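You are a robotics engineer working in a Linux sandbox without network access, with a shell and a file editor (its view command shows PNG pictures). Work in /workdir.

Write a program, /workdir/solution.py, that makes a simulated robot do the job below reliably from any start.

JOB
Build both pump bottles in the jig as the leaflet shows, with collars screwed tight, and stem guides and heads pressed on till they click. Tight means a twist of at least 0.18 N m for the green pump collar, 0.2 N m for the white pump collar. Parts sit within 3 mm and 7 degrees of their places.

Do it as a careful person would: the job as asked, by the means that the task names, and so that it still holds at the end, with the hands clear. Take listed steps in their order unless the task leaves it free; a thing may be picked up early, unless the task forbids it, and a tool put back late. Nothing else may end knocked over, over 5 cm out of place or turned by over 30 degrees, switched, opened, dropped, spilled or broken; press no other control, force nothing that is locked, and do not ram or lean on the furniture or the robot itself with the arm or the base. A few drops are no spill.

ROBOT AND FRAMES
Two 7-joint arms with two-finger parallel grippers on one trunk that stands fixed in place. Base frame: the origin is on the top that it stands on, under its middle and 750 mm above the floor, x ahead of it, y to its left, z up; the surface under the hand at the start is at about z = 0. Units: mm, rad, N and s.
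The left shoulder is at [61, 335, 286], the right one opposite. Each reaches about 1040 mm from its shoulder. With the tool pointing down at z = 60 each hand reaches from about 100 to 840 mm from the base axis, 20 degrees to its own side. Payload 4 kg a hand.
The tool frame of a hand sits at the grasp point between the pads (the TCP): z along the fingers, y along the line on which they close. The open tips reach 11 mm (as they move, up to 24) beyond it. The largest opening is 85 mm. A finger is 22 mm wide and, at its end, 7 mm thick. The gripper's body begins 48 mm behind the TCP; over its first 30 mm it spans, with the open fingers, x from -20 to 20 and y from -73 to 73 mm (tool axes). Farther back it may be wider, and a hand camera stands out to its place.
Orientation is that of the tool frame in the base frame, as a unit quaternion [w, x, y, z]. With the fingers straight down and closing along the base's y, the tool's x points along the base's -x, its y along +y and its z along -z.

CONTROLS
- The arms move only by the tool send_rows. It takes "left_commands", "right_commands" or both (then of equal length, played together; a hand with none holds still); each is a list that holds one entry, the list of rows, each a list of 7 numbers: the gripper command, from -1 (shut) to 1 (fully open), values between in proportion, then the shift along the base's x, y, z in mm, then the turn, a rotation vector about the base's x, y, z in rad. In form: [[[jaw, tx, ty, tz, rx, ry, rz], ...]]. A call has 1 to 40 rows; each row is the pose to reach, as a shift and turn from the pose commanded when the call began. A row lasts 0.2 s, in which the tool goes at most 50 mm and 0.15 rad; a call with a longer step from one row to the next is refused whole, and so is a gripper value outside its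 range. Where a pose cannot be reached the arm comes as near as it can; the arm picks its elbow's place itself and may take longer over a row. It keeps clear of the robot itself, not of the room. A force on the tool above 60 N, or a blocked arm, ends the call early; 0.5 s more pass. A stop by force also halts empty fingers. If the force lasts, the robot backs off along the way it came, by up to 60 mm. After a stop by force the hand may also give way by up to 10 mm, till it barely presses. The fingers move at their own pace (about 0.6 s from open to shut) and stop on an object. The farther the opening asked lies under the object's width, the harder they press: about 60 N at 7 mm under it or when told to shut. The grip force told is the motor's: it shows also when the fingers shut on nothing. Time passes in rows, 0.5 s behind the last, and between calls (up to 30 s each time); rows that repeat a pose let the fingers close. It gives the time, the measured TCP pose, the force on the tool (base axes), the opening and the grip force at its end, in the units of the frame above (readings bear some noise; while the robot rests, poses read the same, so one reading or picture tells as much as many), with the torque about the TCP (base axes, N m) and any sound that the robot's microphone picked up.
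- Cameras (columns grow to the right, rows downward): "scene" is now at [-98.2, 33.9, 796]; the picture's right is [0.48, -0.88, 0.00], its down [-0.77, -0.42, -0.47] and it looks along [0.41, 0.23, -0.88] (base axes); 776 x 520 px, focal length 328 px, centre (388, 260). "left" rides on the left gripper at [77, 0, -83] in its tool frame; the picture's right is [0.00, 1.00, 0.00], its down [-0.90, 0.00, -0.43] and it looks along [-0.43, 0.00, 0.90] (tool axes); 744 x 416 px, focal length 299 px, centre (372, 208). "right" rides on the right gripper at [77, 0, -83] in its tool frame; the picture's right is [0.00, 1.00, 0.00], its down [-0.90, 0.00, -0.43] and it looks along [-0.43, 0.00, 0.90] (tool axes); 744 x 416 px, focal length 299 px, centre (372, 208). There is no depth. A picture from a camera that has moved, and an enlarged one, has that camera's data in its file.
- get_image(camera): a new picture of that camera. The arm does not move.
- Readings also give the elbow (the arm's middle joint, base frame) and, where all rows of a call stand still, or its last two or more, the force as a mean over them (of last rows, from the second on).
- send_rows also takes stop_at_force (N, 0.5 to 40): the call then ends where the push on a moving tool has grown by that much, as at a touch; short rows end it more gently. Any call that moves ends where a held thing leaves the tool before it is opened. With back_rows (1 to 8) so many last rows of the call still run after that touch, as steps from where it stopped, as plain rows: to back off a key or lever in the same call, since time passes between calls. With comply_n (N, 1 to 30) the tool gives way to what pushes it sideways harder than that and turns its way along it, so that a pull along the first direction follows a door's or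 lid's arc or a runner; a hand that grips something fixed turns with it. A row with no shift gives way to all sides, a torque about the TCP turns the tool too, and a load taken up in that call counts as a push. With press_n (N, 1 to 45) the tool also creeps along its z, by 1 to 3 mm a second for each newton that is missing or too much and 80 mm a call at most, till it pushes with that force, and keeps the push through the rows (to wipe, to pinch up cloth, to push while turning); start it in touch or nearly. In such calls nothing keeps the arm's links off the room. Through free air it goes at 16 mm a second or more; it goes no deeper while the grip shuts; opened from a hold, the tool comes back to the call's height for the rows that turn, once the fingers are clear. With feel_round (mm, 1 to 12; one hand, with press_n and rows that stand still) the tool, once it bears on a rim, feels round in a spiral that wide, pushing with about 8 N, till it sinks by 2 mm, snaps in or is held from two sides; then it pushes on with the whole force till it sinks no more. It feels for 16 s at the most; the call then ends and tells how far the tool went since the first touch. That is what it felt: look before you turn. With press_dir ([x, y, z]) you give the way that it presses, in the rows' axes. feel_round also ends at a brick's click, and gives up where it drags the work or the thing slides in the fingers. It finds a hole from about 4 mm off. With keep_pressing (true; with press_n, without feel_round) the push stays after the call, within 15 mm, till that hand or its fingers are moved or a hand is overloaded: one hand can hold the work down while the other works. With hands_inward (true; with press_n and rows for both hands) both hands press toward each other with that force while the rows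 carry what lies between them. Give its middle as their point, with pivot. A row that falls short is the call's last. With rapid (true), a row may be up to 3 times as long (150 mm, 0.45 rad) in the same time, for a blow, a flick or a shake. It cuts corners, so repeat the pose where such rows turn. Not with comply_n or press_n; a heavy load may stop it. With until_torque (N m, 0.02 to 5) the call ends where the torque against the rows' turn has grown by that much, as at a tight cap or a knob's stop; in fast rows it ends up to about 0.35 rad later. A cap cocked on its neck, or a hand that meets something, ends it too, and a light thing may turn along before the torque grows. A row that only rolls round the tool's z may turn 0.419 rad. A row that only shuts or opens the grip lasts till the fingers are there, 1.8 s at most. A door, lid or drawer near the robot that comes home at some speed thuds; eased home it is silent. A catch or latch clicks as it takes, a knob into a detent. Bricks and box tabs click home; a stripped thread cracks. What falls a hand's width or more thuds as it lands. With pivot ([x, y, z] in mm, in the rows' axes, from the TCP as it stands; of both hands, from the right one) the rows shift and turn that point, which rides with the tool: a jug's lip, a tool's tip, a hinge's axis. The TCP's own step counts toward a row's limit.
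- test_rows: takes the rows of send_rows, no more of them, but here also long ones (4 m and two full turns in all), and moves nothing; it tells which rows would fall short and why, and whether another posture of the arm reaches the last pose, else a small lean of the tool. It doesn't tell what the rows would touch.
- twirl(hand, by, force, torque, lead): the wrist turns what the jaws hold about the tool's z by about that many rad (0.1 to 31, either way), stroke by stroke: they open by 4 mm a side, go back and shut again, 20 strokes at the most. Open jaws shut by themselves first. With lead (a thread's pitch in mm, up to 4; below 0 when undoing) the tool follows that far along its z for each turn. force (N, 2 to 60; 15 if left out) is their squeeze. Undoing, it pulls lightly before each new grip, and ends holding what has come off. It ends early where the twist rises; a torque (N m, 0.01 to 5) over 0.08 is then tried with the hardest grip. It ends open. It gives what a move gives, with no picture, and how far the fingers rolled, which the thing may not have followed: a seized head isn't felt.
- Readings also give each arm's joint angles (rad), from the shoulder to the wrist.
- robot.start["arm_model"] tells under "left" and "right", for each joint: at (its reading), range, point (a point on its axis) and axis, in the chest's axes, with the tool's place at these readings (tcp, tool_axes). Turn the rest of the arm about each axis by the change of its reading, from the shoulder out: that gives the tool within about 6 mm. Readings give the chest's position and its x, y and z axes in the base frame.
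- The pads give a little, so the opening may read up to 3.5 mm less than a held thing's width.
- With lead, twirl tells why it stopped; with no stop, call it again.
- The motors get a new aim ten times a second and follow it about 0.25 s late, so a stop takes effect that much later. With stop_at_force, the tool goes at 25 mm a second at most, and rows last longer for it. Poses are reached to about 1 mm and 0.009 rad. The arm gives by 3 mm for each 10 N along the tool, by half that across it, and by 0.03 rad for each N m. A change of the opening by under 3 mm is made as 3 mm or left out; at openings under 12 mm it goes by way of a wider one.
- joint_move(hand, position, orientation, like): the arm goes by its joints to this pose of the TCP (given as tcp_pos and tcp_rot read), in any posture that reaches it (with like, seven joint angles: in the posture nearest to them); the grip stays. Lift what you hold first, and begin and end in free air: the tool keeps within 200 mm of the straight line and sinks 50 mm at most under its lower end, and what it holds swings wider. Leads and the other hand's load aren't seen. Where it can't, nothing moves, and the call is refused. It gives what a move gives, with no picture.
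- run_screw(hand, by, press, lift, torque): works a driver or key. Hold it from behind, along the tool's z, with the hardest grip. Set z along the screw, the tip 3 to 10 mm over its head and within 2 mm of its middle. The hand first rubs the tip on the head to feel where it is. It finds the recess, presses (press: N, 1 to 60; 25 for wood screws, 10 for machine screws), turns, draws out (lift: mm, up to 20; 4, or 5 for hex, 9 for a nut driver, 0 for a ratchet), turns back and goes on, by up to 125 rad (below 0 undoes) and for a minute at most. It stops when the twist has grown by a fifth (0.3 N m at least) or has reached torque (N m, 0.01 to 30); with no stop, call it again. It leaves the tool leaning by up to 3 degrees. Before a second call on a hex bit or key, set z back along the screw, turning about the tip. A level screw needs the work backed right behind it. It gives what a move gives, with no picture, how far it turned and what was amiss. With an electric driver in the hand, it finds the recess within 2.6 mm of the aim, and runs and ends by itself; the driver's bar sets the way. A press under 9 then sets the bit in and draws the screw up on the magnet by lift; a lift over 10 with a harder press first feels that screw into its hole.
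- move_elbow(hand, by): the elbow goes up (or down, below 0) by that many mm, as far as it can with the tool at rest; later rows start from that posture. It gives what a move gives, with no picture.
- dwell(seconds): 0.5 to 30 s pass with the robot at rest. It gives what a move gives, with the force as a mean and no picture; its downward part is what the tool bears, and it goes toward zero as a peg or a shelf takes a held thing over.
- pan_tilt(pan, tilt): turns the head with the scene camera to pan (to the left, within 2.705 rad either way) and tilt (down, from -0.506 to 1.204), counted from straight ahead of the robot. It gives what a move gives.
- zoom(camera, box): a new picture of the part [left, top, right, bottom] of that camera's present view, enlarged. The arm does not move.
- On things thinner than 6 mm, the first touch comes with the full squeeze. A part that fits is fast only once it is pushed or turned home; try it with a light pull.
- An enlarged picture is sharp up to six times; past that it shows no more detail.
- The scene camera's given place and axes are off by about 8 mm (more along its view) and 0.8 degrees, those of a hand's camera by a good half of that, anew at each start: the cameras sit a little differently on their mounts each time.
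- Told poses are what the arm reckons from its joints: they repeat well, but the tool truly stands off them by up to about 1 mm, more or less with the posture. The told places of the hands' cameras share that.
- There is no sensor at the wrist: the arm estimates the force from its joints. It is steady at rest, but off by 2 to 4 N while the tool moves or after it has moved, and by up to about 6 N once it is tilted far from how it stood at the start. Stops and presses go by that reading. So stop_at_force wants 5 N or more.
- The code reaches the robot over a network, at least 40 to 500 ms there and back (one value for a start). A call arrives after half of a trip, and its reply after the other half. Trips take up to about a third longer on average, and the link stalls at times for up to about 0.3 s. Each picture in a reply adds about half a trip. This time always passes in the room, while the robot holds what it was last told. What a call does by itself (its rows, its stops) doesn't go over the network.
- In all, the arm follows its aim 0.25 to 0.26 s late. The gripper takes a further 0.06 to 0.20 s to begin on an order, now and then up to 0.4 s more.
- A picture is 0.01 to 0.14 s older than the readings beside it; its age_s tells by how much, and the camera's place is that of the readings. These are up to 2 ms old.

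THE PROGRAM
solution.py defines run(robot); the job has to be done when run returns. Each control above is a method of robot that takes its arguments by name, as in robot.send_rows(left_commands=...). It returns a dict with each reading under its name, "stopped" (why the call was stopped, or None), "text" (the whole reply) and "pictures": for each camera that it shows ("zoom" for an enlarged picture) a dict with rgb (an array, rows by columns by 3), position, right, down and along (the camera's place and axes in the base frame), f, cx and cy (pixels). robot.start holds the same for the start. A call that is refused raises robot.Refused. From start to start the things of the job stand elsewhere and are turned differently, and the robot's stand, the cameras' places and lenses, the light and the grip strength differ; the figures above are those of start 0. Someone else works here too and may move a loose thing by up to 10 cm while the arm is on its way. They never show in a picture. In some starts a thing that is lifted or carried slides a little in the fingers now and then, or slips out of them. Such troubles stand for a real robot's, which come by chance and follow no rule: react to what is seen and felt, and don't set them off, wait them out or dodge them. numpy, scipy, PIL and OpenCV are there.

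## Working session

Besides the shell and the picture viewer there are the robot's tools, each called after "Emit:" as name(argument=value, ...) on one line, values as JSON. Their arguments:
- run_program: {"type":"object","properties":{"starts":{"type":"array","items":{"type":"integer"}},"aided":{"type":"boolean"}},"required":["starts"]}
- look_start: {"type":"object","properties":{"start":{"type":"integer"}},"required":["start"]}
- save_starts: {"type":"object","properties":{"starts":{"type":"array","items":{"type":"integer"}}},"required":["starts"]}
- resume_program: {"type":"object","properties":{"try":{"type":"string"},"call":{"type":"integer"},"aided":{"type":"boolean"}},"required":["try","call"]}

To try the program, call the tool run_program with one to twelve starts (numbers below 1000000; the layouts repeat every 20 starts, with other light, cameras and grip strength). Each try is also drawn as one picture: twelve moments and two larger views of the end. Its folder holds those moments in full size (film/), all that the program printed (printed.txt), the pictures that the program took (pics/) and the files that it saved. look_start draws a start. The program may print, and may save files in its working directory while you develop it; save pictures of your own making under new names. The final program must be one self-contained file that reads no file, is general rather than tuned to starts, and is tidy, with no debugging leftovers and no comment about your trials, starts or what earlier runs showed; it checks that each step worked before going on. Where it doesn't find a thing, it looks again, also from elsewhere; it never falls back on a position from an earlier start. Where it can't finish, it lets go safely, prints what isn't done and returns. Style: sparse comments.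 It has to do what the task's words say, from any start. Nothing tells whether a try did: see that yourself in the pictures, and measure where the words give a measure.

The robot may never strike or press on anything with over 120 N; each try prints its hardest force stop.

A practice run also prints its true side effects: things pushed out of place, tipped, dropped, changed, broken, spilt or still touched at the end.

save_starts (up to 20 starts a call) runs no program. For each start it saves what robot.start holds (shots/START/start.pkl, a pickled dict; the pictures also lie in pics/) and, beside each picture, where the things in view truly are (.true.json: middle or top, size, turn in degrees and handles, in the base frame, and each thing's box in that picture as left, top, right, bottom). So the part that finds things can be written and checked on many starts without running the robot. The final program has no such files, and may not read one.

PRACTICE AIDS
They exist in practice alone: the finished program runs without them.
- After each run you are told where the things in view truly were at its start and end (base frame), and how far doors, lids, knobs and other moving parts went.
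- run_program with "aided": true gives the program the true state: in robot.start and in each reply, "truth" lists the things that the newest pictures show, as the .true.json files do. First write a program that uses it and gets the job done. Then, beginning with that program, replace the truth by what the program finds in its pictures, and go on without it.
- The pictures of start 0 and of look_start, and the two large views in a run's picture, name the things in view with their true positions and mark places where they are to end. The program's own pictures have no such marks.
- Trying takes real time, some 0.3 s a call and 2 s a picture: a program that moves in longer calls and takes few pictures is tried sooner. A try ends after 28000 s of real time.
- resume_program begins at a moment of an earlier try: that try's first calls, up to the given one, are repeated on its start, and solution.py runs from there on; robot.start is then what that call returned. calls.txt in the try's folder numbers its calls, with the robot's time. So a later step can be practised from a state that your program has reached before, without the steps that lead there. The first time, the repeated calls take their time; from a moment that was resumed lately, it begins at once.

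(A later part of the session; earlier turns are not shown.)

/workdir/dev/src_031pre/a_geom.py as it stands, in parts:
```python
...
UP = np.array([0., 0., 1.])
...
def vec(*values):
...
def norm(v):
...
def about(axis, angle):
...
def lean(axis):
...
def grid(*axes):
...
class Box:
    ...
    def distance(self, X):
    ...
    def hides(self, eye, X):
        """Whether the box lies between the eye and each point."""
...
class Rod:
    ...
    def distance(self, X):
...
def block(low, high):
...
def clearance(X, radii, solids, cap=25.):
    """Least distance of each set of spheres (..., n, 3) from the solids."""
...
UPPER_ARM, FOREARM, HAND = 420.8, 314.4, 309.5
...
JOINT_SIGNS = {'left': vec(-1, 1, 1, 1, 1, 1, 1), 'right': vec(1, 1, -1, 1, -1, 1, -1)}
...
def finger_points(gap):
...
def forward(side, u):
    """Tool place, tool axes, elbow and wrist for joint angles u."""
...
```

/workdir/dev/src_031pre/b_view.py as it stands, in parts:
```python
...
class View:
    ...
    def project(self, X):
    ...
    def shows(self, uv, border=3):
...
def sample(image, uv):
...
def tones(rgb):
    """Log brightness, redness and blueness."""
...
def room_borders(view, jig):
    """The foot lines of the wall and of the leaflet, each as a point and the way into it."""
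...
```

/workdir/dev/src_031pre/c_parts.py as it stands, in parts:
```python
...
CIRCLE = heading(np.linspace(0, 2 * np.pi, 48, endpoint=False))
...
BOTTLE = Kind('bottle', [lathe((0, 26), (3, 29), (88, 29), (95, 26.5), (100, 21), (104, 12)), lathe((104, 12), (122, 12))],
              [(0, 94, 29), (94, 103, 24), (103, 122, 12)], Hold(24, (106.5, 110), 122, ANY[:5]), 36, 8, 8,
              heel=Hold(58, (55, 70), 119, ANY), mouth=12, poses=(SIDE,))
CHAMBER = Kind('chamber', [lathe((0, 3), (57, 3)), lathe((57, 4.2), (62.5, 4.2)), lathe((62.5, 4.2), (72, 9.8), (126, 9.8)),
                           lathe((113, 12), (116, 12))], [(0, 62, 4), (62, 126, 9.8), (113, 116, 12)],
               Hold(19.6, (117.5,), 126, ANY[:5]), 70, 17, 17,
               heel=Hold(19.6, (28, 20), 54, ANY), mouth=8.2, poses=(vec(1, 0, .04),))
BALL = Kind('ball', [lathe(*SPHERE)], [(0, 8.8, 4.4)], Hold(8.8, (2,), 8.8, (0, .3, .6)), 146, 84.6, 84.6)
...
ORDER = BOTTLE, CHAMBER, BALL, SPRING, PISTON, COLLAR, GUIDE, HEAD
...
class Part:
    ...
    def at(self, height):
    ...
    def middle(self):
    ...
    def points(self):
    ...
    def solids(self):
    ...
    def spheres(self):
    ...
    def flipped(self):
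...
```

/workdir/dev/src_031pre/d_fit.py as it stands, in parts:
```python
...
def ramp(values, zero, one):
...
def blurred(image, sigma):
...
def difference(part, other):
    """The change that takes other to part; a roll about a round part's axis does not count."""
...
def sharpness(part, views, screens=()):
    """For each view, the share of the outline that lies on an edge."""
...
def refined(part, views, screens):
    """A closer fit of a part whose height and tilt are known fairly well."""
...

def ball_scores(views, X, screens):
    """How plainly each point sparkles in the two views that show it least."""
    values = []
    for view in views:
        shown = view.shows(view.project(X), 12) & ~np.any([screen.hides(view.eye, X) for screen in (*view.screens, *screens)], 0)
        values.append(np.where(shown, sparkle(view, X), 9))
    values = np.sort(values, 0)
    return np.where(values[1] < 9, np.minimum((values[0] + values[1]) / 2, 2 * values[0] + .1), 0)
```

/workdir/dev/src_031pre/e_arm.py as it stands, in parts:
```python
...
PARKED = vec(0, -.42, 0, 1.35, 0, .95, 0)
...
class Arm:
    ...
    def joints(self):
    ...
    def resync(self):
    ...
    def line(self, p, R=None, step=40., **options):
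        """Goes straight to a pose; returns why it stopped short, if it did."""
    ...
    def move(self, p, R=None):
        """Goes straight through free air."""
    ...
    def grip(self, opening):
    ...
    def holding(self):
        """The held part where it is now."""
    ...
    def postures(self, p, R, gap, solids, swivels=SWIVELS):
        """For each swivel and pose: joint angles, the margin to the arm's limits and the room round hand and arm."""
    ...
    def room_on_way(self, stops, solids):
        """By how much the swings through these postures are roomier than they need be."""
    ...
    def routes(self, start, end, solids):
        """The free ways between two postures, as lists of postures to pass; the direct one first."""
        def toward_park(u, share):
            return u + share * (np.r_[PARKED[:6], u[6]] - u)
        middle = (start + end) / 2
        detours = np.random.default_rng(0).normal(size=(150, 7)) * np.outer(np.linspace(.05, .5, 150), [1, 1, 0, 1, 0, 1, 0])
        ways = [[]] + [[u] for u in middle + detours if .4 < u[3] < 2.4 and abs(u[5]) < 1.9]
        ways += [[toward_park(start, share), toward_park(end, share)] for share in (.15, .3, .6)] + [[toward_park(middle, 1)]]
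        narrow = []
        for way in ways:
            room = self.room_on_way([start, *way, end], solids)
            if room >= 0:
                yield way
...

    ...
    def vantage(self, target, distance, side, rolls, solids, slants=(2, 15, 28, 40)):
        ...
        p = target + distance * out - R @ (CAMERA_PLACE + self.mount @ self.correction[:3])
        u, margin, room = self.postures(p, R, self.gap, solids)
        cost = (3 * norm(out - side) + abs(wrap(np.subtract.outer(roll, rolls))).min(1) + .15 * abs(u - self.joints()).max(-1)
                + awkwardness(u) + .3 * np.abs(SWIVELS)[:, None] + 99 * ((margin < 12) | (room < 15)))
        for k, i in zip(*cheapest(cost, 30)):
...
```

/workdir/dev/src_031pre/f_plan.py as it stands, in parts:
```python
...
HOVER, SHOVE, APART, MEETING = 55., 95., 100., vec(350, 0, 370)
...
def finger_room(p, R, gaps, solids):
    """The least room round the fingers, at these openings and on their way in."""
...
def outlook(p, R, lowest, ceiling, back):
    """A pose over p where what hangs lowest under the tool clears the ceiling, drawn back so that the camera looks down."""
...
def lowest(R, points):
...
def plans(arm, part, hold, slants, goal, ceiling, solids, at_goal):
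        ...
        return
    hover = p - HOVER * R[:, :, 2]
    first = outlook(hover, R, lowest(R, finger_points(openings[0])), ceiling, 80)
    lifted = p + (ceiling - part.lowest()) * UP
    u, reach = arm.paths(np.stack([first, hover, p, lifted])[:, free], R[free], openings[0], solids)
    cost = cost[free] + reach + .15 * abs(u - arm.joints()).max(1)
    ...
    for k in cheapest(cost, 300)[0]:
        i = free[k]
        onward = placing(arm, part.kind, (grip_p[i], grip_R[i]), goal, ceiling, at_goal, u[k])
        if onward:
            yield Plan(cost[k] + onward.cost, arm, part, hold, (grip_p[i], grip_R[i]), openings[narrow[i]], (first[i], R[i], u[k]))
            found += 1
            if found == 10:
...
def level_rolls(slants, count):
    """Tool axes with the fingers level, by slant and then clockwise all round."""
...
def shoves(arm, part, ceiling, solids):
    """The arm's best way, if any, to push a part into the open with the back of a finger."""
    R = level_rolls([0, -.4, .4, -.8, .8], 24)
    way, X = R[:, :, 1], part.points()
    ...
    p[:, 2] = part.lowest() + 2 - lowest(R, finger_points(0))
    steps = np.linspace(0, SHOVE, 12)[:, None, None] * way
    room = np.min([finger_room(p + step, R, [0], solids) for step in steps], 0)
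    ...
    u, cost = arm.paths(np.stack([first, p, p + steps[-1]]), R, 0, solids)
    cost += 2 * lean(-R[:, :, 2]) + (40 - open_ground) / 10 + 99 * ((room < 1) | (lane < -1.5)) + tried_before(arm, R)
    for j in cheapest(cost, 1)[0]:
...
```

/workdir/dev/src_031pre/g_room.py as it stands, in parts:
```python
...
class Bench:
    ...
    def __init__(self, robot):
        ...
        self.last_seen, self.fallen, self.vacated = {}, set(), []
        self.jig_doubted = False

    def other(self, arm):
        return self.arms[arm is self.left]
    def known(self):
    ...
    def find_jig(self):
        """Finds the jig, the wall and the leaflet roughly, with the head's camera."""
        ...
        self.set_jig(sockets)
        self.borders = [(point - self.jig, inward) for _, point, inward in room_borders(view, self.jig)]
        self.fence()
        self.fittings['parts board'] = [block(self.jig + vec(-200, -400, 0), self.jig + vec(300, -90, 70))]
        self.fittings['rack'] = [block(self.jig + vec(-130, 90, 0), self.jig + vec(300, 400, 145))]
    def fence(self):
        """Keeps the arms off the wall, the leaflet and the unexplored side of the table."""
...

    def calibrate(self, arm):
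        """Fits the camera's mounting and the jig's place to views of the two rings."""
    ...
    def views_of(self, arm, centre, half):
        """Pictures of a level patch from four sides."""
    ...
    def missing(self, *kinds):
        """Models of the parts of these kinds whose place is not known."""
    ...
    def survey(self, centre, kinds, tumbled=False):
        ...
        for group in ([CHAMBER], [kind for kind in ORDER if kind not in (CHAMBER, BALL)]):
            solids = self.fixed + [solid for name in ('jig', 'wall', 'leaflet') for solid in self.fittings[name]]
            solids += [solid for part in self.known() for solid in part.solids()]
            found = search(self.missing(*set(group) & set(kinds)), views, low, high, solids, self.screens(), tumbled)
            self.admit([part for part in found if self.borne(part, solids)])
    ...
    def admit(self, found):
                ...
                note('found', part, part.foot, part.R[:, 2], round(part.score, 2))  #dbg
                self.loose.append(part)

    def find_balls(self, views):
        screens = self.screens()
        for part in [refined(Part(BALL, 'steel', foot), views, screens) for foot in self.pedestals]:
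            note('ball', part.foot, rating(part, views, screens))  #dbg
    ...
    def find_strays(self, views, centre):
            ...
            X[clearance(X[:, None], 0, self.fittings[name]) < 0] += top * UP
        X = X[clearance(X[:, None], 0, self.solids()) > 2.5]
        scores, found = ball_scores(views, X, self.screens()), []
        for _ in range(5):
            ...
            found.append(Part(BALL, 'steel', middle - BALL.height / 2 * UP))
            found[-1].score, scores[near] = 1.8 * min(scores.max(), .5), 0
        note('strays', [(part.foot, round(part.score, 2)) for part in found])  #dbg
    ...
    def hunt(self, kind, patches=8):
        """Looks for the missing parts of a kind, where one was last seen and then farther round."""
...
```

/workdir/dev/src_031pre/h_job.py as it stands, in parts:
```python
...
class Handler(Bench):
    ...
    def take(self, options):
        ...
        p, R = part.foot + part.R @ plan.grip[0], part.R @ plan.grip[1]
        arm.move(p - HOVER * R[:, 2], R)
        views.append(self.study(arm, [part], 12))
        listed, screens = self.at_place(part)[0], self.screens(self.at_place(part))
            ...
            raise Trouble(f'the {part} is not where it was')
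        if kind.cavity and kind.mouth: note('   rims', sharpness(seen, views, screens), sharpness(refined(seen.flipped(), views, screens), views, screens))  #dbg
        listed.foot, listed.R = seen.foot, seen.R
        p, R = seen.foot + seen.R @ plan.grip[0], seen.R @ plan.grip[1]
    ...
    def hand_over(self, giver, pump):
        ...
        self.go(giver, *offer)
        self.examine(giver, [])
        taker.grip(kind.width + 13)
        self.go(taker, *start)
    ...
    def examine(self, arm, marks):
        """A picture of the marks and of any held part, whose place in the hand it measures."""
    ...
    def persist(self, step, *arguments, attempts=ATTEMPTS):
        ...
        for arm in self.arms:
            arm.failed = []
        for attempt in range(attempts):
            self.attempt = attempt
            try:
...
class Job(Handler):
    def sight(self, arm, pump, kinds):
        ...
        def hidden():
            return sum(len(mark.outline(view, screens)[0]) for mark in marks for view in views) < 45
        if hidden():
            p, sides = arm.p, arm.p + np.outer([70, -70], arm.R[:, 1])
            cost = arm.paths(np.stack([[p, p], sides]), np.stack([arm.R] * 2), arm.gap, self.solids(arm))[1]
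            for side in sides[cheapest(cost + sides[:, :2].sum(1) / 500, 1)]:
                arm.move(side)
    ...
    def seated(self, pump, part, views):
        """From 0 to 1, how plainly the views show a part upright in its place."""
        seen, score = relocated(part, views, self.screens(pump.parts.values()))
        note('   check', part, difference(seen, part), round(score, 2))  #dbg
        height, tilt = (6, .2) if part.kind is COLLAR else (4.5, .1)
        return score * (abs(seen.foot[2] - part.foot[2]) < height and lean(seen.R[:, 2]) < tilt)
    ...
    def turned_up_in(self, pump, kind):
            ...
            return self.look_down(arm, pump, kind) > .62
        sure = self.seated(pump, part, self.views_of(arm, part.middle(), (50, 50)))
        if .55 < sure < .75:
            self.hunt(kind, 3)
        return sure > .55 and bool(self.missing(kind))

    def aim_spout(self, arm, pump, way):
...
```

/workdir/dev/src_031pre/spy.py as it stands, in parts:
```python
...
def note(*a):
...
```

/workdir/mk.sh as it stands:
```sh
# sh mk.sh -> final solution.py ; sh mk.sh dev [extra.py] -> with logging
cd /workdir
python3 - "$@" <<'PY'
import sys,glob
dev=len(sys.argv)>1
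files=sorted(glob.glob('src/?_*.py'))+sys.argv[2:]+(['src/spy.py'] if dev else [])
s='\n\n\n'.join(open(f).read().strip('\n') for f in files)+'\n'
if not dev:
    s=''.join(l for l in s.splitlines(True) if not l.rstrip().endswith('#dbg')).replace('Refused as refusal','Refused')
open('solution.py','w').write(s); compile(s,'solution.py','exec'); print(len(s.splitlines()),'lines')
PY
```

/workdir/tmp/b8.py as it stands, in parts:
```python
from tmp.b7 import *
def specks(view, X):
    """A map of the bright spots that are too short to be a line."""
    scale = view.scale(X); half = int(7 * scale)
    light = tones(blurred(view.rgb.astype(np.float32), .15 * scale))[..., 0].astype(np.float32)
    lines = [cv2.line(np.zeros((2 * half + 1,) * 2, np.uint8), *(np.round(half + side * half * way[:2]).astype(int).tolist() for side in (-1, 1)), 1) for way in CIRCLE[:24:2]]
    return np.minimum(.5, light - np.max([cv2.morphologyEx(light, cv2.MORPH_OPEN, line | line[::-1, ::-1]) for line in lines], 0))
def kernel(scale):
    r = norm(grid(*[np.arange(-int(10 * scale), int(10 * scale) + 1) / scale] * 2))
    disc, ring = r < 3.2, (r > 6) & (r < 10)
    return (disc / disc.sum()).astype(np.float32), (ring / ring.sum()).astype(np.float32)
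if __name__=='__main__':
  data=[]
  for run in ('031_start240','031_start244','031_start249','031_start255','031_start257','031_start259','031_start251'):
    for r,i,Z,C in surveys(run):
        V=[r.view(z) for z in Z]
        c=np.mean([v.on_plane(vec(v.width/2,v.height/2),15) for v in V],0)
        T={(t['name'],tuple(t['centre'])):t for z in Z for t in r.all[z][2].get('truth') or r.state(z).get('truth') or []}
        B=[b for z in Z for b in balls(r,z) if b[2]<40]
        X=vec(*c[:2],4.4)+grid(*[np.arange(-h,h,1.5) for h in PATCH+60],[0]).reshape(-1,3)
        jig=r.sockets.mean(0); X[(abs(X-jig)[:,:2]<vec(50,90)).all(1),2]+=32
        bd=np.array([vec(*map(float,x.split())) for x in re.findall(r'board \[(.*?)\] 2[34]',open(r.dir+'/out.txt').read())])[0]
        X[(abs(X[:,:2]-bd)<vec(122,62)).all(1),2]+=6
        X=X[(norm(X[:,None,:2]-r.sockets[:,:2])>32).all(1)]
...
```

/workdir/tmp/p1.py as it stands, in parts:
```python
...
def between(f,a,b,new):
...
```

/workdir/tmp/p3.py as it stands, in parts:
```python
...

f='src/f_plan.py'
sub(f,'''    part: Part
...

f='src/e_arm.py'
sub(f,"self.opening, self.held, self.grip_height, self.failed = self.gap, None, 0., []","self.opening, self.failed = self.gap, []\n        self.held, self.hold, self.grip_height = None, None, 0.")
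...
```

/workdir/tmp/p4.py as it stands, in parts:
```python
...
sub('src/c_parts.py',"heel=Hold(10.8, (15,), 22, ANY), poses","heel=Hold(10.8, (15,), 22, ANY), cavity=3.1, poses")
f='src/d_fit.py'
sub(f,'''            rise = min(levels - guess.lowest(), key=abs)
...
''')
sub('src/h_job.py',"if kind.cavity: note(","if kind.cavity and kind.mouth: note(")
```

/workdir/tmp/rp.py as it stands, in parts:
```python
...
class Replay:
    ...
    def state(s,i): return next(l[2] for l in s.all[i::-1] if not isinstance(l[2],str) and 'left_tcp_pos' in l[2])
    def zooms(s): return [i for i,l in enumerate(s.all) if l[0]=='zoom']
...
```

```bash
cd /workdir && grep -n "fence" src/*.py dev/src_028/*.py | head; for d in runs/031_*; do grep -A6 "hand over" $d/out.txt | grep -E "hand over|in hand|gap|forces|TROUBLE" | cut -c1-170 | sed "s/^/${d: -3} /"; done
```

```text
src/g_room.py:88:        self.fence()
src/g_room.py:92:    def fence(self):
dev/src_028/g_room.py:88:        self.fence()
dev/src_028/g_room.py:92:    def fence(self):
243 [542 1209s] hand over white guide right 3.9 [349.97 -40.   370.  ] [0. 1. 0.] [-0.05 -0.98 -0.19] [-3.64  0.98 28.8 ]
243 [545 1224s]    in hand False [ 0.    0.   -0.06] 0.79 [ 0.15  0.1  -0.29  0.   -0.01  0.  ]
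243 [550 1237s]    gap 23.7 45.8 [-0.7   0.46 23.44]
243 [550 1237s]    forces [-3.5  0.5  0.2] [ 4.5  0.4 -0.5] 23.7
243 [555 1251s]    in hand False [1. 0. 0.] 0.63 [ 0.52 -0.05  0.33 -0.   -0.   -0.  ]
243 [620 1432s] hand over green head right 2.0 [349.97 -40.   370.  ] [-0.  1. -0.] [-0. -1. -0.] [ 0.    0.   38.47]
243 [622 1443s] TROUBLE 
243 [641 1498s]    gap 10.3 45.6 [ 2.56 -0.18 29.59]
243 [643 1502s] hand over green head right 1.8 [349.97 -40.   370.  ] [-0.11  0.97 -0.22] [-0. -1. -0.] [ 0.    0.   38.47]
243 [646 1513s]    in hand False [ 0.   -1.    0.21] 0.85 [-0.04 -0.31  0.02 -0.   -0.   -0.01]
243 [651 1534s]    gap 23.9 45.7 [ 0.49 -0.32 27.77]
243 [651 1534s]    forces [-4.   1.7  0.5] [ 3.4  0.3 -1.1] 10.3
243 [657 1548s]    in hand False [-1.    0.5   0.12] 0.71 [-0.78  0.04 -0.27  0.    0.   -0.  ]
244 [110 366s] hand over blue bottle left 0.7 [349.97  33.01 347.41] [-0.22 -0.87 -0.44] [-0.06  0.66 -0.74] [  5.37   1.44 131.36]
244 [113 375s]    in hand True [-3.    5.   -0.06] 0.73 [-3.2  -0.19  5.57  0.01 -0.06  0.01]
244 [118 387s]    gap 23.8 43.7 [11.61  0.18 69.52]
244 [118 387s]    forces [ 0.  -0.1 -4.8] [ 1.  -1.2  2.1] 56.1
244 [123 401s]    in hand True [ 2.    3.5  -0.06] 0.63 [ 1.92 -0.3   3.36  0.   -0.06 -0.  ]
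247 [666 1499s] hand over white head right 1.2 [349.97 -33.01 347.41] [-0.25  0.73 -0.63] [-0.2  -0.81 -0.55] [-3.77  0.   35.78]
247 [668 1502s]    in hand False [-0.5   0.    0.03] 0.86 [-0.25 -0.04 -0.08 -0.    0.    0.01]
247 [673 1513s]    gap 23.5 53.9 [ 1.09  0.17 24.94]
247 [673 1513s]    forces [-4.6 -4.7 -1.8] [-1.3  1.2  2. ] 10.1
247 [678 1524s]    in hand False [-1.  1.  0.] 0.77 [-0.43  0.16 -0.01  0.    0.    0.  ]
251 [622 1336s] hand over white guide left 3.8 [349.97  40.   370.  ] [-0. -1.  0.] [-0.  1.  0.] [ 0.    0.   29.99]
251 [624 1346s]    in hand False [ 0.    0.   -0.03] 0.78 [ 0.16 -0.01 -0.32  0.   -0.01 -0.  ]
251 [629 1360s]    gap 23.2 43.6 [ 0.61  0.12 24.22]
251 [629 1360s]    forces [-1.7  2.2  3.1] [-0.9  0.5  2.3] 23.6
251 [635 1374s]    in hand False [ 0. -1.  0.] 0.93 [-0.04 -0.02 -0.63 -0.   -0.    0.  ]
251 [680 1485s] hand over green head right 1.1 [349.97 -33.01 347.41] [-0.38  0.71 -0.6 ] [-0.   -0.83 -0.56] [ 0.    0.   34.97]
251 [682 1497s]    in hand True [ 2.   -2.   -0.12] 0.84 [ 2.15  0.17 -1.92 -0.   -0.11  0.  ]
251 [687 1509s]    gap 24.4 43.8 [ 0.13  1.17 23.8 ]
251 [687 1509s]    forces [-0.4 -1.1  3.7] [-1.   3.2  2.6] 10.0
251 [694 1522s]    in hand True [-2.    0.    0.09] 0.86 [-2.43  0.27  0.26 -0.    0.07 -0.01]
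257 [154 411s] hand over chamber left 0.5 [349.97  33.01 347.41] [-0.25 -0.73 -0.63] [-0.    0.83 -0.56] [  0.     0.   141.66]
257 [156 417s]    in hand True [ 0.   -1.    0.15] 0.84 [-0.   -0.27 -0.35 -0.    0.14 -0.  ]
257 [161 439s]    gap 20.1 41.5 [ 0.94 -2.51 79.7 ]
257 [161 439s]    forces [-1.8 -1.9 -2.5] [ 1.7 -1.5  2.8] 19.7
257 [166 452s]    in hand False [-1.   -0.5  -0.12] 0.52 [-0.01 -0.11 -0.06 -0.    0.    0.  ]
257 [433 1035s] hand over chamber right 0.7 [349.97 -33.01 347.41] [-0.    0.89 -0.47] [-0.   -0.83 -0.56] [  0.     0.   141.66]
257 [435 1041s]    in hand False [ 0.5 -0.5  0. ] 0.7 [ 0.3   0.16  0.14  0.   -0.    0.  ]
257 [440 1062s]    gap 18.7 42.1 [ 0.07 -0.78 78.6 ]
257 [440 1062s]    forces [1.3 0.6 2. ] [-0.8 -1.5  1. ] 18.7
257 [445 1075s]    in hand False [ 0.    0.5  -0.06] 0.81 [ 0.41 -0.01  0.11  0.   -0.   -0.  ]
259 [706 1550s] hand over green head right 1.4 [349.97 -33.01 347.41] [-0.25  0.55 -0.8 ] [-0.   -0.83 -0.56] [ 0.    0.   38.47]
259 [708 1556s]    in hand False [-1.  -0.5  0. ] 0.87 [-0.31 -0.04 -0.21  0.   -0.   -0.  ]
259 [713 1570s]    gap 24.4 41.2 [-0.39  0.01 27.58]
259 [713 1570s]    forces [ 0.4 -2.4 -0.2] [ 1.7 -2.6  0.1] 9.9
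259 [718 1582s]    in hand False [ 1.    0.   -0.09] 0.78 [ 0.13 -0.14  0.75  0.    0.   -0.03]
```

```bash
cd /workdir; grep -n -B6 -A3 "cannot get out" runs/031_start245/out.txt | cut -c1-220 | head -70; grep -A8 "hand over green head right 2.0" runs/031_start243/out.txt | cut -c1-200
```

```text
47-the brown bottle is not between the fingers
48-[86 235s] TROUBLE 
49-[97 251s]    check brown bottle [-2.5   2.16  3.2   0.    0.    0.  ] 0.31
50-Stopped: the brown bottle cannot be found.
51-Not done on the blue bottle: chamber, ball, spring, piston, collar, guide, head, tightening the collar.
52-Not done on the brown bottle: bottle, chamber, ball, spring, piston, collar, guide, head, tightening the collar.
53:the left arm cannot get out of the way
54-[168 510s] TROUBLE 
55:the left arm cannot get out of the way
56-[171 518s] TROUBLE 
57:the left arm cannot get out of the way
58-[174 524s] TROUBLE 
59-[174 524s] cpu 179
[620 1432s] hand over green head right 2.0 [349.97 -40.   370.  ] [-0.  1. -0.] [-0. -1. -0.] [ 0.    0.   38.47]
[622 1443s]    TEXT joint_move ['heard: thud', 'stopped (right hand): the held thing left the tool; the commanded pose is now the measured one']
the right arm was stopped on its way (stopped (right hand): the held thing left the tool; the commanded pose is now the measured one)
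[622 1443s] TROUBLE 
[633 1473s] found green head [148.22 -31.23  22.  ] [-0. -0. -1.] 0.95
[638 1492s] take green head right cost 6.0 slant 2.89 23.8 [148.88 -31.44  22.  ] [ 0.65 -0.2  -0.    0.    0.    0.01] 0.96
[641 1498s]    gap 10.3 45.6 [ 2.56 -0.18 29.59]
[643 1502s] hand over green head right 1.8 [349.97 -40.   370.  ] [-0.11  0.97 -0.22] [-0. -1. -0.] [ 0.    0.   38.47]
[646 1513s]    in hand False [ 0.   -1.    0.21] 0.85 [-0.04 -0.31  0.02 -0.   -0.   -0.01]
```

```bash
cd /workdir && cat > tmp/k1.py <<'E'
from tmp.rp import *
r=Replay('031_start245')
for i in range(150,len(r.all)):
    l=r.all[i]
    if l[0]=='zoom': continue
    s=l[2]
    print(i,l[0],l[1].get('hand',''),s if isinstance(s,str) else (np.array(s['left_tcp_pos']),np.array(s['left_joint angles'])*JOINT_SIGNS['left'],np.array(s['right_tcp_pos']),s['stopped']))
E
python3 -m tmp.k1 | cut -c1-200; sed -n 1,16p runs/031_start245/out.txt | cut -c1-160
```

```text
151 joint_move right (array([435. , 329.9, 763.4]), array([ 0.02, -0.42,  0.  ,  1.35, -0.03,  0.95, -1.98]), array([231.7,  14.8, 327.7]), None)
153 joint_move right (array([435. , 329.9, 763.4]), array([ 0.02, -0.42,  0.  ,  1.35, -0.03,  0.95, -1.98]), array([262.6, -52. , 339.8]), None)
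155 joint_move right (array([435.1, 329.9, 763.4]), array([ 0.02, -0.42,  0.  ,  1.35, -0.03,  0.95, -1.98]), array([ 435.2, -330. ,  763.9]), None)
156 joint_move left (array([197.4,  94.8, 290.9]), array([-0.95,  0.41, -0.01,  1.59, -0.07,  1.77, -2.48]), array([ 435.2, -330.1,  763.9]), None)
158 joint_move left (array([202.7, 218.8, 316.3]), array([-0.46, -0.02,  0.08,  1.94, -0.16,  1.61, -1.88]), array([ 435.2, -330. ,  763.9]), None)
160 joint_move left (array([161. , 155.1, 324.6]), array([-0.73,  0.02, -0.2 ,  1.85, -0.07,  1.62, -2.46]), array([ 435.2, -330. ,  763.9]), None)
162 joint_move left (array([ 81.9, 167.9, 245.5]), array([-0.99, -0.13, -0.74,  2.21,  0.16,  1.24, -1.93]), array([ 435.2, -330. ,  763.9]), None)
163 joint_move left (array([-51.1, 176.9, 291.2]), array([-1.66,  0.39, -1.2 ,  1.9 ,  0.37,  1.74, -1.36]), array([ 435.2, -330. ,  763.9]), None)
165 dwell  (array([-50.8, 176.8, 291.1]), array([-1.66,  0.39, -1.2 ,  1.91,  0.37,  1.74, -1.36]), array([ 435.2, -330. ,  763.9]), None)
166 dwell  (array([-50.8, 176.8, 291.1]), array([-1.66,  0.39, -1.2 ,  1.91,  0.37,  1.74, -1.36]), array([ 435.2, -330. ,  763.9]), None)
167 send_rows  (array([-50.3, 177.6, 371.3]), array([-1.56,  0.26, -1.25,  1.72,  0.33,  1.95, -1.21]), array([ 435.2, -330. ,  763.9]), None)
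168 dwell  (array([-50.2, 177.6, 371.3]), array([-1.56,  0.26, -1.24,  1.72,  0.33,  1.95, -1.21]), array([ 435.2, -330. ,  763.9]), None)
169 dwell  (array([-50.2, 177.6, 371.2]), array([-1.56,  0.26, -1.24,  1.72,  0.33,  1.95, -1.21]), array([ 435.2, -330. ,  763.9]), None)
170 send_rows  (array([-50.6, 177.7, 423.4]), array([-2.2 ,  0.08, -0.4 ,  1.59,  0.26,  2.05, -0.92]), array([ 435.2, -330. ,  763.9]), None)
171 dwell  (array([-50.6, 177.7, 423.4]), array([-2.2 ,  0.08, -0.4 ,  1.59,  0.26,  2.05, -0.92]), array([ 435.2, -330. ,  763.9]), None)
172 dwell  (array([-50.6, 177.7, 423.4]), array([-2.2 ,  0.08, -0.4 ,  1.59,  0.26,  2.05, -0.92]), array([ 435.2, -330. ,  763.9]), None)
173 send_rows  (array([-50.6, 177.7, 423.4]), array([-2.2 ,  0.08, -0.4 ,  1.59,  0.26,  2.05, -0.92]), array([ 435.2, -330. ,  763.9]), None)
[4 16s] cal right [177.69  30.03 170.94] [ 1.41  0.32 -0.02  1.98 -0.25  0.83  1.57] True
[6 18s] cal right [177.04 197.62 170.68] [ 1.46  0.64 -0.    1.43 -0.21  1.05  1.56] True
[9 31s] cal right [282.72 204.13 169.96] [ 1.06  0.84  0.04  1.02  0.14  1.4  -2.08] True
[11 33s] cal right [287.51  34.1  168.  ] [ 0.86  0.55  0.04  1.62  0.16  1.15 -2.32] True
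[11 33s] fit [227.74 196.53 227.69 102.53] [ 0.19  1.48  5.01 -0.02  0.23 -0.72] [ 0.    0.04 -0.11] 0.11
[19 52s] board [294.42 -31.36] 244.0582267742371 124.05791047435802 176.18592862082883
[19 52s] ball [192.64 -59.6   13.1 ] 0.8474705696105957
[19 52s] ball [196.86   0.59  13.1 ] 0.9510929107666015
[19 52s] found green collar [ 396.23 -122.25    0.01] [-0.  0.  1.] 0.98
[19 52s] found green guide [355.99 -10.52   6.  ] [ 0. -0.  1.] 0.97
[19 52s] found white head [395.82 -13.48  12.01] [ 0. -0.  1.] 0.93
[19 52s] found green head [391.8  -73.24  12.02] [ 0. -0.  1.] 0.93
[19 52s] found piston [220.4  -31.47   6.01] [-0. -0.  1.] 0.86
[19 52s] found piston [256.81 -26.92   6.01] [ 0. -0.  1.] 0.85
[19 52s] found white guide [309.42 -46.67   6.01] [0. 0. 1.] 0.83
[19 52s] found white collar [316.14  -8.01   6.02] [-0. -0.  1.] 0.81
```

```bash
cd /workdir && cat > tmp/k2.py <<'E'
from tmp.rp import *
r=Replay('031_start245')
j=Job(r); j.find_jig()
print(j.jig,j.borders)
j.readings.update(r.state(165)); a=j.left; a.resync(); j.right.resync()
u=np.r_[PARKED[:6], np.clip(a.joints()[6], -2, 2)]
S=j.solids(a)
U=a.joints()+np.linspace(0,1,25)[:,None]*(u-a.joints())
X,rad=a.spheres(*forward('left',U),a.gap)
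for s in S:
    c=clearance(X,rad,[s])
    if c.min()<14: print(type(s).__name__,s.centre,c.round())
print([ (len(w),a.room_on_way([a.joints(),*w,u],S)) for w in islice(a.routes(a.joints(),u,S),3)])
E
python3 -m tmp.k2
```

```text
[229. 145.   0.] [(array([  0., 352.,   0.]), array([ 0.02,  1.  , -0.  ])), (array([276.,   0.,   0.]), array([ 0.98, -0.17,  0.  ]))]
Rod [-20.   0. 425.] [ 25.  25.   0. -27. -56. -64. -54. -79. -88. -55. -23.   9.  25.  25.  25.  25.  25.  25.  25.  25.  25.  25.  25.  25.  25.]
[]
```

```bash
cd /workdir && cat > tmp/e1.py <<'E'
from tmp.p1 import *
# 1 stray balls
f='src/d_fit.py'
between(f,'def ball_scores(',None,'''def specks(view, X):
    """A map of the bright spots that stand alone and are too short to be a line, for balls near X."""
    scale = view.scale(X)
    light, half = tones(blurred(view.rgb.astype(np.float32), .15 * scale))[..., 0], int(7 * scale)
    lines = [cv2.line(np.zeros((2 * half + 1,) * 2, np.uint8), *np.int32(np.round(half + np.outer([-half, half], way[:2]))).tolist(), 1)
             for way in CIRCLE[:24:2]]
    spots = light - np.max([cv2.morphologyEx(light, cv2.MORPH_OPEN, line | line[::-1, ::-1]) for line in lines], 0)
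    radius = norm(grid(*[np.arange(-int(10 * scale), int(10 * scale) + 1) / scale] * 2))
    disc, ring = radius < 3.2, (radius > 6) & (radius < 10)
    return cv2.filter2D(np.minimum(spots, .5), -1, np.float32(disc / disc.sum() - 2.5 * ring / ring.sum()))


def ball_scores(views, X, screens):
    """How plainly each point shows a speck in the two views that show it least."""
    values = []
    for view in views:
        uv = view.project(X)
        shown = view.shows(uv, 12) & ~np.any([screen.hides(view.eye, X) for screen in (*view.screens, *screens)], 0)
        values.append(np.where(shown, sample(specks(view, X.mean(0)), uv), 9))
    values = np.sort(values, 0)
    return np.where(values[1] < 9, np.minimum((values[0] + values[1]) / 2, 2 * values[0] + .02), 0)
''')
f='src/g_room.py'
sub(f,'''        self.borders = [(point - self.jig, inward) for _, point, inward in room_borders(view, self.jig)]
        self.fence()
''','''        (_, wall, into_wall), (_, leaflet, into_leaflet) = room_borders(view, self.jig)
        axes = np.stack([into_wall, np.cross(UP, into_wall), UP], 1)
        self.fittings['wall'] = [Box(wall + 195 * into_wall, axes, (200, 1500, 1500))]
        axes = np.stack([into_leaflet, np.cross(UP, into_leaflet), UP], 1) @ about(1, .38)
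        self.fittings['leaflet'] = [Box(leaflet + 292 * axes[:, 0], axes, (300, 900, 310))]
        self.fittings['clutter'] = [block((170, -1100, 0), (1100, self.jig[1] - 430, 270))]
''')
between(f,'    def fence(self):','    def calibrate(','''    def bounds(self):
        """The solids in which no part can lie; the wall and the leaflet are only roughly known."""
        (wall,), (leaflet,) = self.fittings['wall'], self.fittings['leaflet']
        fences = [Box(box.centre + doubt * box.R[:, 0], box.R, box.half) for box, doubt in ((wall, 40), (leaflet, 18))]
        return self.fixed + fences + self.fittings['jig'] + [solid for part in self.known() for solid in part.solids()]

''')
sub(f,'''            solids = self.fixed + [solid for name in ('jig', 'wall', 'leaflet') for solid in self.fittings[name]]
            solids += [solid for part in self.known() for solid in part.solids()]
''','''            solids = self.bounds()
''')
sub(f,'''                self.loose.append(part)

    def find_balls''','''                self.loose.append(part)
                for box in self.fittings['leaflet']:
                    box.centre = box.centre + max(5 - box.distance(part.points()).min(), 0) * box.R[:, 0]

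    def find_balls''')
sub(f,'''        X = X[clearance(X[:, None], 0, self.solids()) > 2.5]
''','''        X = X[clearance(X[:, None], 0, self.bounds() + self.fittings['parts board'] + self.fittings.get('pegs', [])) > 2.5]
''')
sub(f,'1.8 * min(scores.max(), .5), 0','ramp(scores.max(), 0, .17), 0')
# 3 sight
sub(f,'''        self.jig_doubted = False

    def other''','''        self.jig_doubted = self.jig_checked = False

    def other''')
sub(f,'''        self.jig_doubted = False
        self.make_way''','''        self.jig_doubted, self.jig_checked = False, True
        self.make_way''')
f='src/h_job.py'
sub(f,'''        if hidden():
            return
        if score < .5:
''','''        if hidden() or (score < .5 and self.jig_checked):
            return
        if score < .5:
''')
sub(f,'''            arm.failed = []
        for attempt''','''            arm.failed = []
        self.jig_checked = False
        for attempt''')
# 2 seated
sub(f,'''        note('   check', part, difference(seen, part), round(score, 2))  #dbg
''','''        rim = seen.at(part.kind.height) + (part.kind.mouth + .5) * CIRCLE
        filled = np.mean([sample(view.maps[part.colour], view.project(rim)) for view in views])
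        note('   check', part, difference(seen, part), round(score, 2), 'fill', round(filled, 2))  #dbg
        score *= 1 if part.kind is BOTTLE else ramp(filled, .2, .55)
''')
sub(f,'''        sure = self.seated(pump, part, self.views_of(arm, part.middle(), (50, 50)))
        if .55 < sure < .75:
            self.hunt(kind, 3)
        return sure > .55 and bool(self.missing(kind))
''','''        return self.seated(pump, part, self.views_of(arm, part.middle(), (50, 50))) > .6
''')
# 4
sub(f,'''        self.examine(giver, [])
''','')
# 5
sub(f,'''        arm.move(p - HOVER * R[:, 2], R)
''','''        hover = p - HOVER * R[:, 2]
        arm.move(vec(*hover[:2], arm.p[2]), R)
        arm.move(hover)
''')
sub(f,'''        if kind.cavity and kind.mouth: note('   rims', sharpness(seen, views, screens), sharpness(refined(seen.flipped(), views, screens), views, screens))  #dbg
''','')
f='src/f_plan.py'
sub(f,'''    first = outlook(hover, R, lowest(R, finger_points(openings[0])), ceiling, 80)
''','''    first, over = (outlook(hover, R, lowest(R, finger_points(openings[0])), ceiling, back) for back in (80, 0))
''')
sub(f,'np.stack([first, hover, p, lifted])','np.stack([first, over, hover, p, lifted])')
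sub(f,'''        i = free[k]
''','''        i = free[k]
        way = np.r_[np.linspace(over[i], hover[i], 12), np.linspace(lifted[i], p[i] + 15 * UP, 12)]
        if finger_room(way, R[i][None], [openings[narrow[i]]], solids).min() < 0:
            continue
''')
# 6
between(f,'    R = level_rolls([0, -.4, .4, -.8, .8], 24)','    steps = np.linspace(0, SHOVE','''    R = np.repeat(level_rolls([0, -.4, .4, -.8, .8], 24), 3, 0)
    way, X, aside = R[:, :, 1], part.points(), np.resize([0, -1, 1], len(R))
    tips = finger_points(0) @ R.swapaxes(1, 2)
    weights = np.exp(-tips[..., 2:] / 3)
    p = part.middle() + (((X - part.middle()) @ way.T).min(0) - 19)[:, None] * way - (tips * weights).sum(1) / weights.sum(1)
    p += np.cross(UP, way) * aside[:, None] * min(part.kind.width / 2, 7)
    p[:, 2] = part.lowest() + 2 - tips[..., 2].min(1)
''')
sub(f,"cost += 2 * lean(-R[:, :, 2]) + (40","cost += 2 * lean(-R[:, :, 2]) + abs(aside) + (40")
# 7
f='src/e_arm.py'
sub(f,'''[[toward_park(middle, 1)]]
''','''[[toward_park(middle, 1)]]
        ways += [[np.where(np.arange(7) % 2, a, b)] for a, b in ((start, end), (end, start))]
''')
E
python3 -m tmp.e1 && sh mk.sh && sed -i 's/,j.borders//' tmp/k2.py && python3 -m tmp.k2 && grep -n "borders" src/*.py tmp/sv.py tmp/dry*.py
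```

```text
2230 lines
[229. 145.   0.]
Rod [-20.   0. 425.] [ 25.  25.   0. -27. -56. -64. -54. -79. -88. -55. -23.   9.  25.  25.  25.  25.  25.  25.  25.  25.  25.  25.  25.  25.  25.]
[]
src/b_view.py:156:def room_borders(view, jig):
src/g_room.py:87:        (_, wall, into_wall), (_, leaflet, into_leaflet) = room_borders(view, self.jig)
tmp/sv.py:29:    pickle.dump(dict(loose=[(p.kind.name,p.colour,p.foot,p.R,p.bare) for p in j.loose],fit={k:[(type(x).__name__,x.__dict__) for x in v] for k,v in j.fittings.items()},sockets=j.sockets,borders=j.borders),open(f'tmp/scene{s}.pkl','wb'))
tmp/dry.py:5:    c=pickle.load(open(f'tmp/scene{s}.pkl','rb')); j=Job(Dry(s%20)); j.set_jig(c['sockets']); j.borders=c['borders']
```

```bash
cd /workdir && cat > tmp/e2.py <<'E'
from tmp.p1 import *
f='src/e_arm.py'
sub(f,'''        ways += [[np.where(np.arange(7) % 2, a, b)] for a, b in ((start, end), (end, start))]
''','')
sub(f,'''        u, margin, room = self.postures(p, R, self.gap, solids)
        cost = (3''','''        u, margin, room = self.postures(p, R, self.gap, solids)
        behind_trunk = (p - HAND * R[:, :, 2])[:, 0] < -80
        cost = (3''')
sub(f,"99 * ((margin < 12) | (room < 15)))","99 * ((margin < 12) | (room < 15) | behind_trunk))")
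sub('tmp/sv.py',',borders=j.borders','')
sub('tmp/dry.py',"; j.borders=c['borders']",'')
E
python3 -m tmp.e2; cat tmp/sv.py tmp/dry.py | cut -c1-260; cat > tmp/k3.py <<'E'
from tmp.rp import *
W=[]
for d in sorted(glob.glob('runs/030_*')):
    r=Replay(d)
    for i in r.zooms():
        s=r.state(i); h=r.all[i][1]['camera']
        u=np.array(s[h+'_joint angles'])*JOINT_SIGNS[h]; W.append(forward(h,u)[3])
W=np.array(W); print(np.sort(W[:,0])[:20])
E
python3 -m tmp.k3
```

```text
# python3 -m tmp.sv RUN... : survey of recorded views against truth
from tmp.rp import *
import tmp.rp as m
from tmp.sim import Dry
m.note=lambda *a:None
def surveyed(run):
    r=Replay(run); z=r.zooms(); r.view(z[0]); s=int(run.split('start')[1])
    d=Dry(s%20); d.start=r.start; d.s=dict(r.start); j=Bench(d); j.find_jig(); j.set_jig(r.sockets); j.fence()
    j.pumps=[Pump(g,t,k) for (g,t),k in zip(COLOURS,j.sockets)]
    fits=[int(x) for x in re.findall(r'\[(\d+) \d+s\] fit',open(r.dir+'/out.txt').read())]
    Z=[[i for i in z if i>=f][:4] for f in fits] if '/023_' not in r.dir else [z[4:8],z[12:16]]
    j.views_of=lambda arm,c,h:[develop(r.view(i),c) for i in Z[arm is j.left]]
    j.survey(j.jig+SMALL_PARTS,ORDER[2:]); j.survey(j.jig+TALL_PARTS,ORDER[:2])
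    return r,j
def centre(f): return f.at(f.kind.height/2)+(12.5*f.R[:,0] if f.kind is HEAD else 0)
if __name__=='__main__':
  for run in sys.argv[1:]:
    t=time.time(); r,j=surveyed(run); out=[]; s=int(run.split('start')[1])
    first={}
    for l in r.all[:40]:
        if not isinstance(l[2],str):
            for x in l[2].get('truth') or []: first[x['name'],tuple(x['centre'])]=x
    for p in true_parts(first.values()):
        c=[f for f in j.loose if str(f)==str(p)]
        if not c: out.append(f'MISSING {p}'); continue
        f=min(c,key=lambda f:norm(centre(f)-p.t['centre'])); d=centre(f)-p.t['centre']; a=np.degrees(lean(f.R[:,2]))
        if norm(d[:2])>2.2 or abs(d[2])>.9 or abs(min(a,180-a)-min(p.t['tilt'],180-p.t['tilt']))>1 or 0<f.score<.6: out.append(f"{f} {norm(d[:2]):.1f},{d[2]:.1f} {a:.0f}/{p.t['tilt']} {f.score:.2f}")
    print(run,len(j.loose),f'{time.time()-t:.0f}s',' | '.join(out),flush=True)
    pickle.dump(dict(loose=[(p.kind.name,p.colour,p.foot,p.R,p.bare) for p in j.loose],fit={k:[(type(x).__name__,x.__dict__) for x in v] for k,v in j.fittings.items()},sockets=j.sockets),open(f'tmp/scene{s}.pkl','wb'))
from tmp.rp import *
import tmp.rp as m
from tmp.sim import Dry
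def cached(s):
    c=pickle.load(open(f'tmp/scene{s}.pkl','rb')); j=Job(Dry(s%20)); j.set_jig(c['sockets'])
    def mk(t,d):
        o=object.__new__(getattr(m,t)); o.__dict__.update(d); return o
    j.fittings={k:[mk(*x) for x in v] for k,v in c['fit'].items()}; j.fence()
    j.loose=[Part(KINDS[k],*a) for k,*a in c['loose']]
    j.pumps=[Pump(g,t,k) for (g,t),k in zip(COLOURS,j.sockets)]
    return j
class DJ(Job):
    def take(j,options):
        plan=min(options,key=lambda p:p.cost); a=plan.arm; j.make_way(a); j.go(a,*plan.start); j.forget(plan.part)
        a.held=plan.part.carried(np.zeros(3),np.eye(3)); a.held.foot,a.held.R=-plan.grip[1].T@plan.grip[0],plan.grip[1].T; a.hold=plan.hold; a.readings[a.side+'_finger_gap']=plan.hold.width
        j.o.append(f"{plan.part.kind.name[:2]}{a.side[0].upper()} {plan.cost:.1f} s{lean(-plan.grip[1][:,2]):.1f}"+('n' if plan.opening<plan.hold.width+10 else '')+' HEEL'*(plan.hold is plan.part.kind.heel)); return a
    def set_down(j,a):
        w=j.bring(a,[onto_table(a.held.kind,*j.free_spots(a.p))]); j.loose.append(Part(a.held.kind,a.held.colour,w.foot,w.axes)); a.held=None; j.o[-1]+=f' ASIDE{w.foot[:2].round()}'
    def hand_over(j,giver,pump):
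        taker,kind=j.other(giver),giver.held.kind; j.make_way(giver); t=time.time()
        options=list(handovers(giver,taker,into_pump(kind,pump.axis,j.spout_axes),j.ceiling(),j.solids(),j.solids(None,pump.parts.values())))
        if not options: raise Trouble('no handover')
        cost,offer,start,grip=min(options,key=lambda o:o[0]); j.o[-1]+=f' PASS {cost:.1f} s{lean(-grip[1][:,2]):.1f} ang{np.arccos(offer[1][:,2]@start[1][:,2]):.1f} n{len(options)} {time.time()-t:.0f}s'
        j.go(giver,*offer); taker.readings[taker.side+'_finger_gap']=kind.width+13; j.go(taker,*start); j.last=(offer,start,grip)
        taker.held=Part(kind,giver.held.colour,-grip[1].T@grip[0],grip[1].T); taker.hold=kind.hold; giver.held=None
        giver.p=giver.p-APART*giver.R[:,2]
        for a,p,R in ((giver,giver.p,giver.R),(taker,start[0]+APART*start[1][:,2],start[1])):
            a.jump(p,R,inverse(a.side,p[None],R[None],0.)[0][0])
        return taker
    def shove(j,options):
        cost,a,part,start,p=min(options,key=lambda o:o[0]); j.make_way(a); j.go(a,*start); part.foot=part.foot+(SHOVE-5)*start[1][:,1]; j.o.append(f'SHOVE{a.side[0]} {cost:.1f} {start[1][:,1:].T.ravel()}')
    def put_in(j,a,pump):
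        k=a.held.kind; j.bring(a,[into_pump(k,pump.axis,j.spout_axes)],pump.parts.values()); a.held=None; pump.parts[k]=pump.fitted(k,j.spout_axes)
        if k in (BALL,SPRING):
            try: a.vantage(vec(*pump.axis,MOUTH),190,UP,ALL_ROUND,j.solids(a),[0])
            except Trouble: j.o[-1]+=' NOBORE'
if __name__=='__main__':
  for s in map(int,sys.argv[1:]):
    m.note=lambda *a:None
    j=cached(s); j.__class__=DJ; j.o=[]; t=time.time()
    try:
        j.tidy(); j.o.append('tidied %d'%(time.time()-t))
        for kind in ORDER:
            for pump in j.pumps:
                a=j.fetch(kind,pump); j.put_in(j.hand_over(a,pump) if a.hold is kind.heel else a,pump)
    except (Trouble,Hopeless) as e: j.o.append('!!'+str(e))
    print(s,' | '.join(j.o),round(time.time()-t),flush=True)
[ 55.75  57.96  63.69  78.65  86.07  88.76  93.17  97.67  98.78 100.37 103.64 110.91 111.8  113.91 118.15 124.34 125.56 134.72 135.06 136.91]
```

```bash
cd /workdir && sed -i 's/\[:, 0\] < -80/[:, 0] < -40/' src/e_arm.py && sed -i 's/; j.fence()//' tmp/sv.py tmp/dry.py && grep -n fence tmp/*.py | head; time bash tmp/sv.sh; time bash tmp/dr.sh
```

```text
tmp/det.py:5:  V=[r.view(i) for i in z[4:8]]; b=Bench(r); b.find_jig(); b.set_jig(r.sockets); b.fence(); c=b.jig+vec(50,-195,15)
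tmp/det2.py:5:  V=[r.view(i) for i in z[12:16]]; b=Bench(r); b.find_jig(); b.set_jig(r.sockets); b.fence(); c=b.jig+vec(50,185,80)
tmp/e1.py:28:        self.fence()
tmp/e1.py:36:between(f,'    def fence(self):','    def calibrate(','''    def bounds(self):
tmp/e1.py:39:        fences = [Box(box.centre + doubt * box.R[:, 0], box.R, box.half) for box, doubt in ((wall, 40), (leaflet, 18))]
tmp/e1.py:40:        return self.fixed + fences + self.fittings['jig'] + [solid for part in self.known() for solid in part.solids()]
023_start100 16 43s 
023_start121 16 40s blue bottle 1.2,0.2 1/0 0.55 | spring 0.5,-0.7 0/0 0.60 | green collar 0.6,0.6 16/15 0.88
023_start143 16 40s 
023_start105 16 36s blue bottle 1.2,-0.5 10/12 0.72
023_start106 16 31s 
023_start128 16 30s piston 0.3,-2.0 0/0 0.77
024_start9 16 31s 
023_start150 16 40s blue bottle 1.6,0.2 1/0 0.54 | spring 2.7,-0.2 90/90 0.72 | white collar 0.8,1.6 12/14 0.68 | white guide 1.2,0.2 13/21 0.69
023_start111 16 40s white collar 0.7,1.4 18/18 0.79 | white guide 0.5,1.2 20/24 0.82
023_start132 16 40s blue bottle 0.5,0.0 0/0 0.54 | white head 1.2,2.0 9/0 0.80
023_start117 16 36s 
024_start15 16 35s white guide 0.4,0.3 19/22 0.83
024_start19 16 34s 
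Still running in the background as job /tmp/bash_jobs.1000/b56409697988 (pid 10479).
real	4m12.117s
user	7m37.902s
sys	0m12.269s
```

```bash
cd /workdir && cat > dev/drop3.py <<'E'
class Job(Job):
    plan = None

    def put_in(self, arm, pump):
        if self.plan is None:
            self.rng = rng = np.random.default_rng(int(abs(self.left.correction).sum() * 1000))
            kinds = [BALL] * (rng.random() < .75) + list(rng.choice([k for k in ORDER if k is not BALL], 2, replace=False))
            self.plan = {(k, int(rng.integers(2))) for k in kinds}
            note('PLAN', sorted((ORDER.index(k), k.name, i) for k, i in self.plan))
        kind, rng = arm.held.kind, self.rng
        key = kind, self.pumps.index(pump)
        if key in self.plan:
            self.plan.discard(key)
            toward = (vec(*pump.axis, 0) - arm.p) * vec(1, 1, 0)
            if rng.random() < .7:
                arm.line(arm.p + rng.uniform(.1, .8) * toward)
            else:
                arm.line(arm.p - rng.uniform(0, 1) * min(arm.holding().lowest() - 45, 120) * UP * (kind not in (BOTTLE, CHAMBER)))
            note('DROP', arm.held, arm.holding().foot, arm.holding().R[:, 2])
            arm.grip(kind.width + 10)
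            arm.holding()
        super().put_in(arm, pump)
E
cat /tmp/bash_jobs.1000/b56409697988/stdout | tail -14
```

```text
tmp/e1.py:40:        return self.fixed + fences + self.fittings['jig'] + [solid for part in self.known() for solid in part.solids()]
023_start100 16 43s 
023_start121 16 40s blue bottle 1.2,0.2 1/0 0.55 | spring 0.5,-0.7 0/0 0.60 | green collar 0.6,0.6 16/15 0.88
023_start143 16 40s 
023_start105 16 36s blue bottle 1.2,-0.5 10/12 0.72
023_start106 16 31s 
023_start128 16 30s piston 0.3,-2.0 0/0 0.77
024_start9 16 31s 
023_start150 16 40s blue bottle 1.6,0.2 1/0 0.54 | spring 2.7,-0.2 90/90 0.72 | white collar 0.8,1.6 12/14 0.68 | white guide 1.2,0.2 13/21 0.69
023_start111 16 40s white collar 0.7,1.4 18/18 0.79 | white guide 0.5,1.2 20/24 0.82
023_start132 16 40s blue bottle 0.5,0.0 0/0 0.54 | white head 1.2,2.0 9/0 0.80
023_start117 16 36s 
024_start15 16 35s white guide 0.4,0.3 19/22 0.83
024_start19 16 34s 
```

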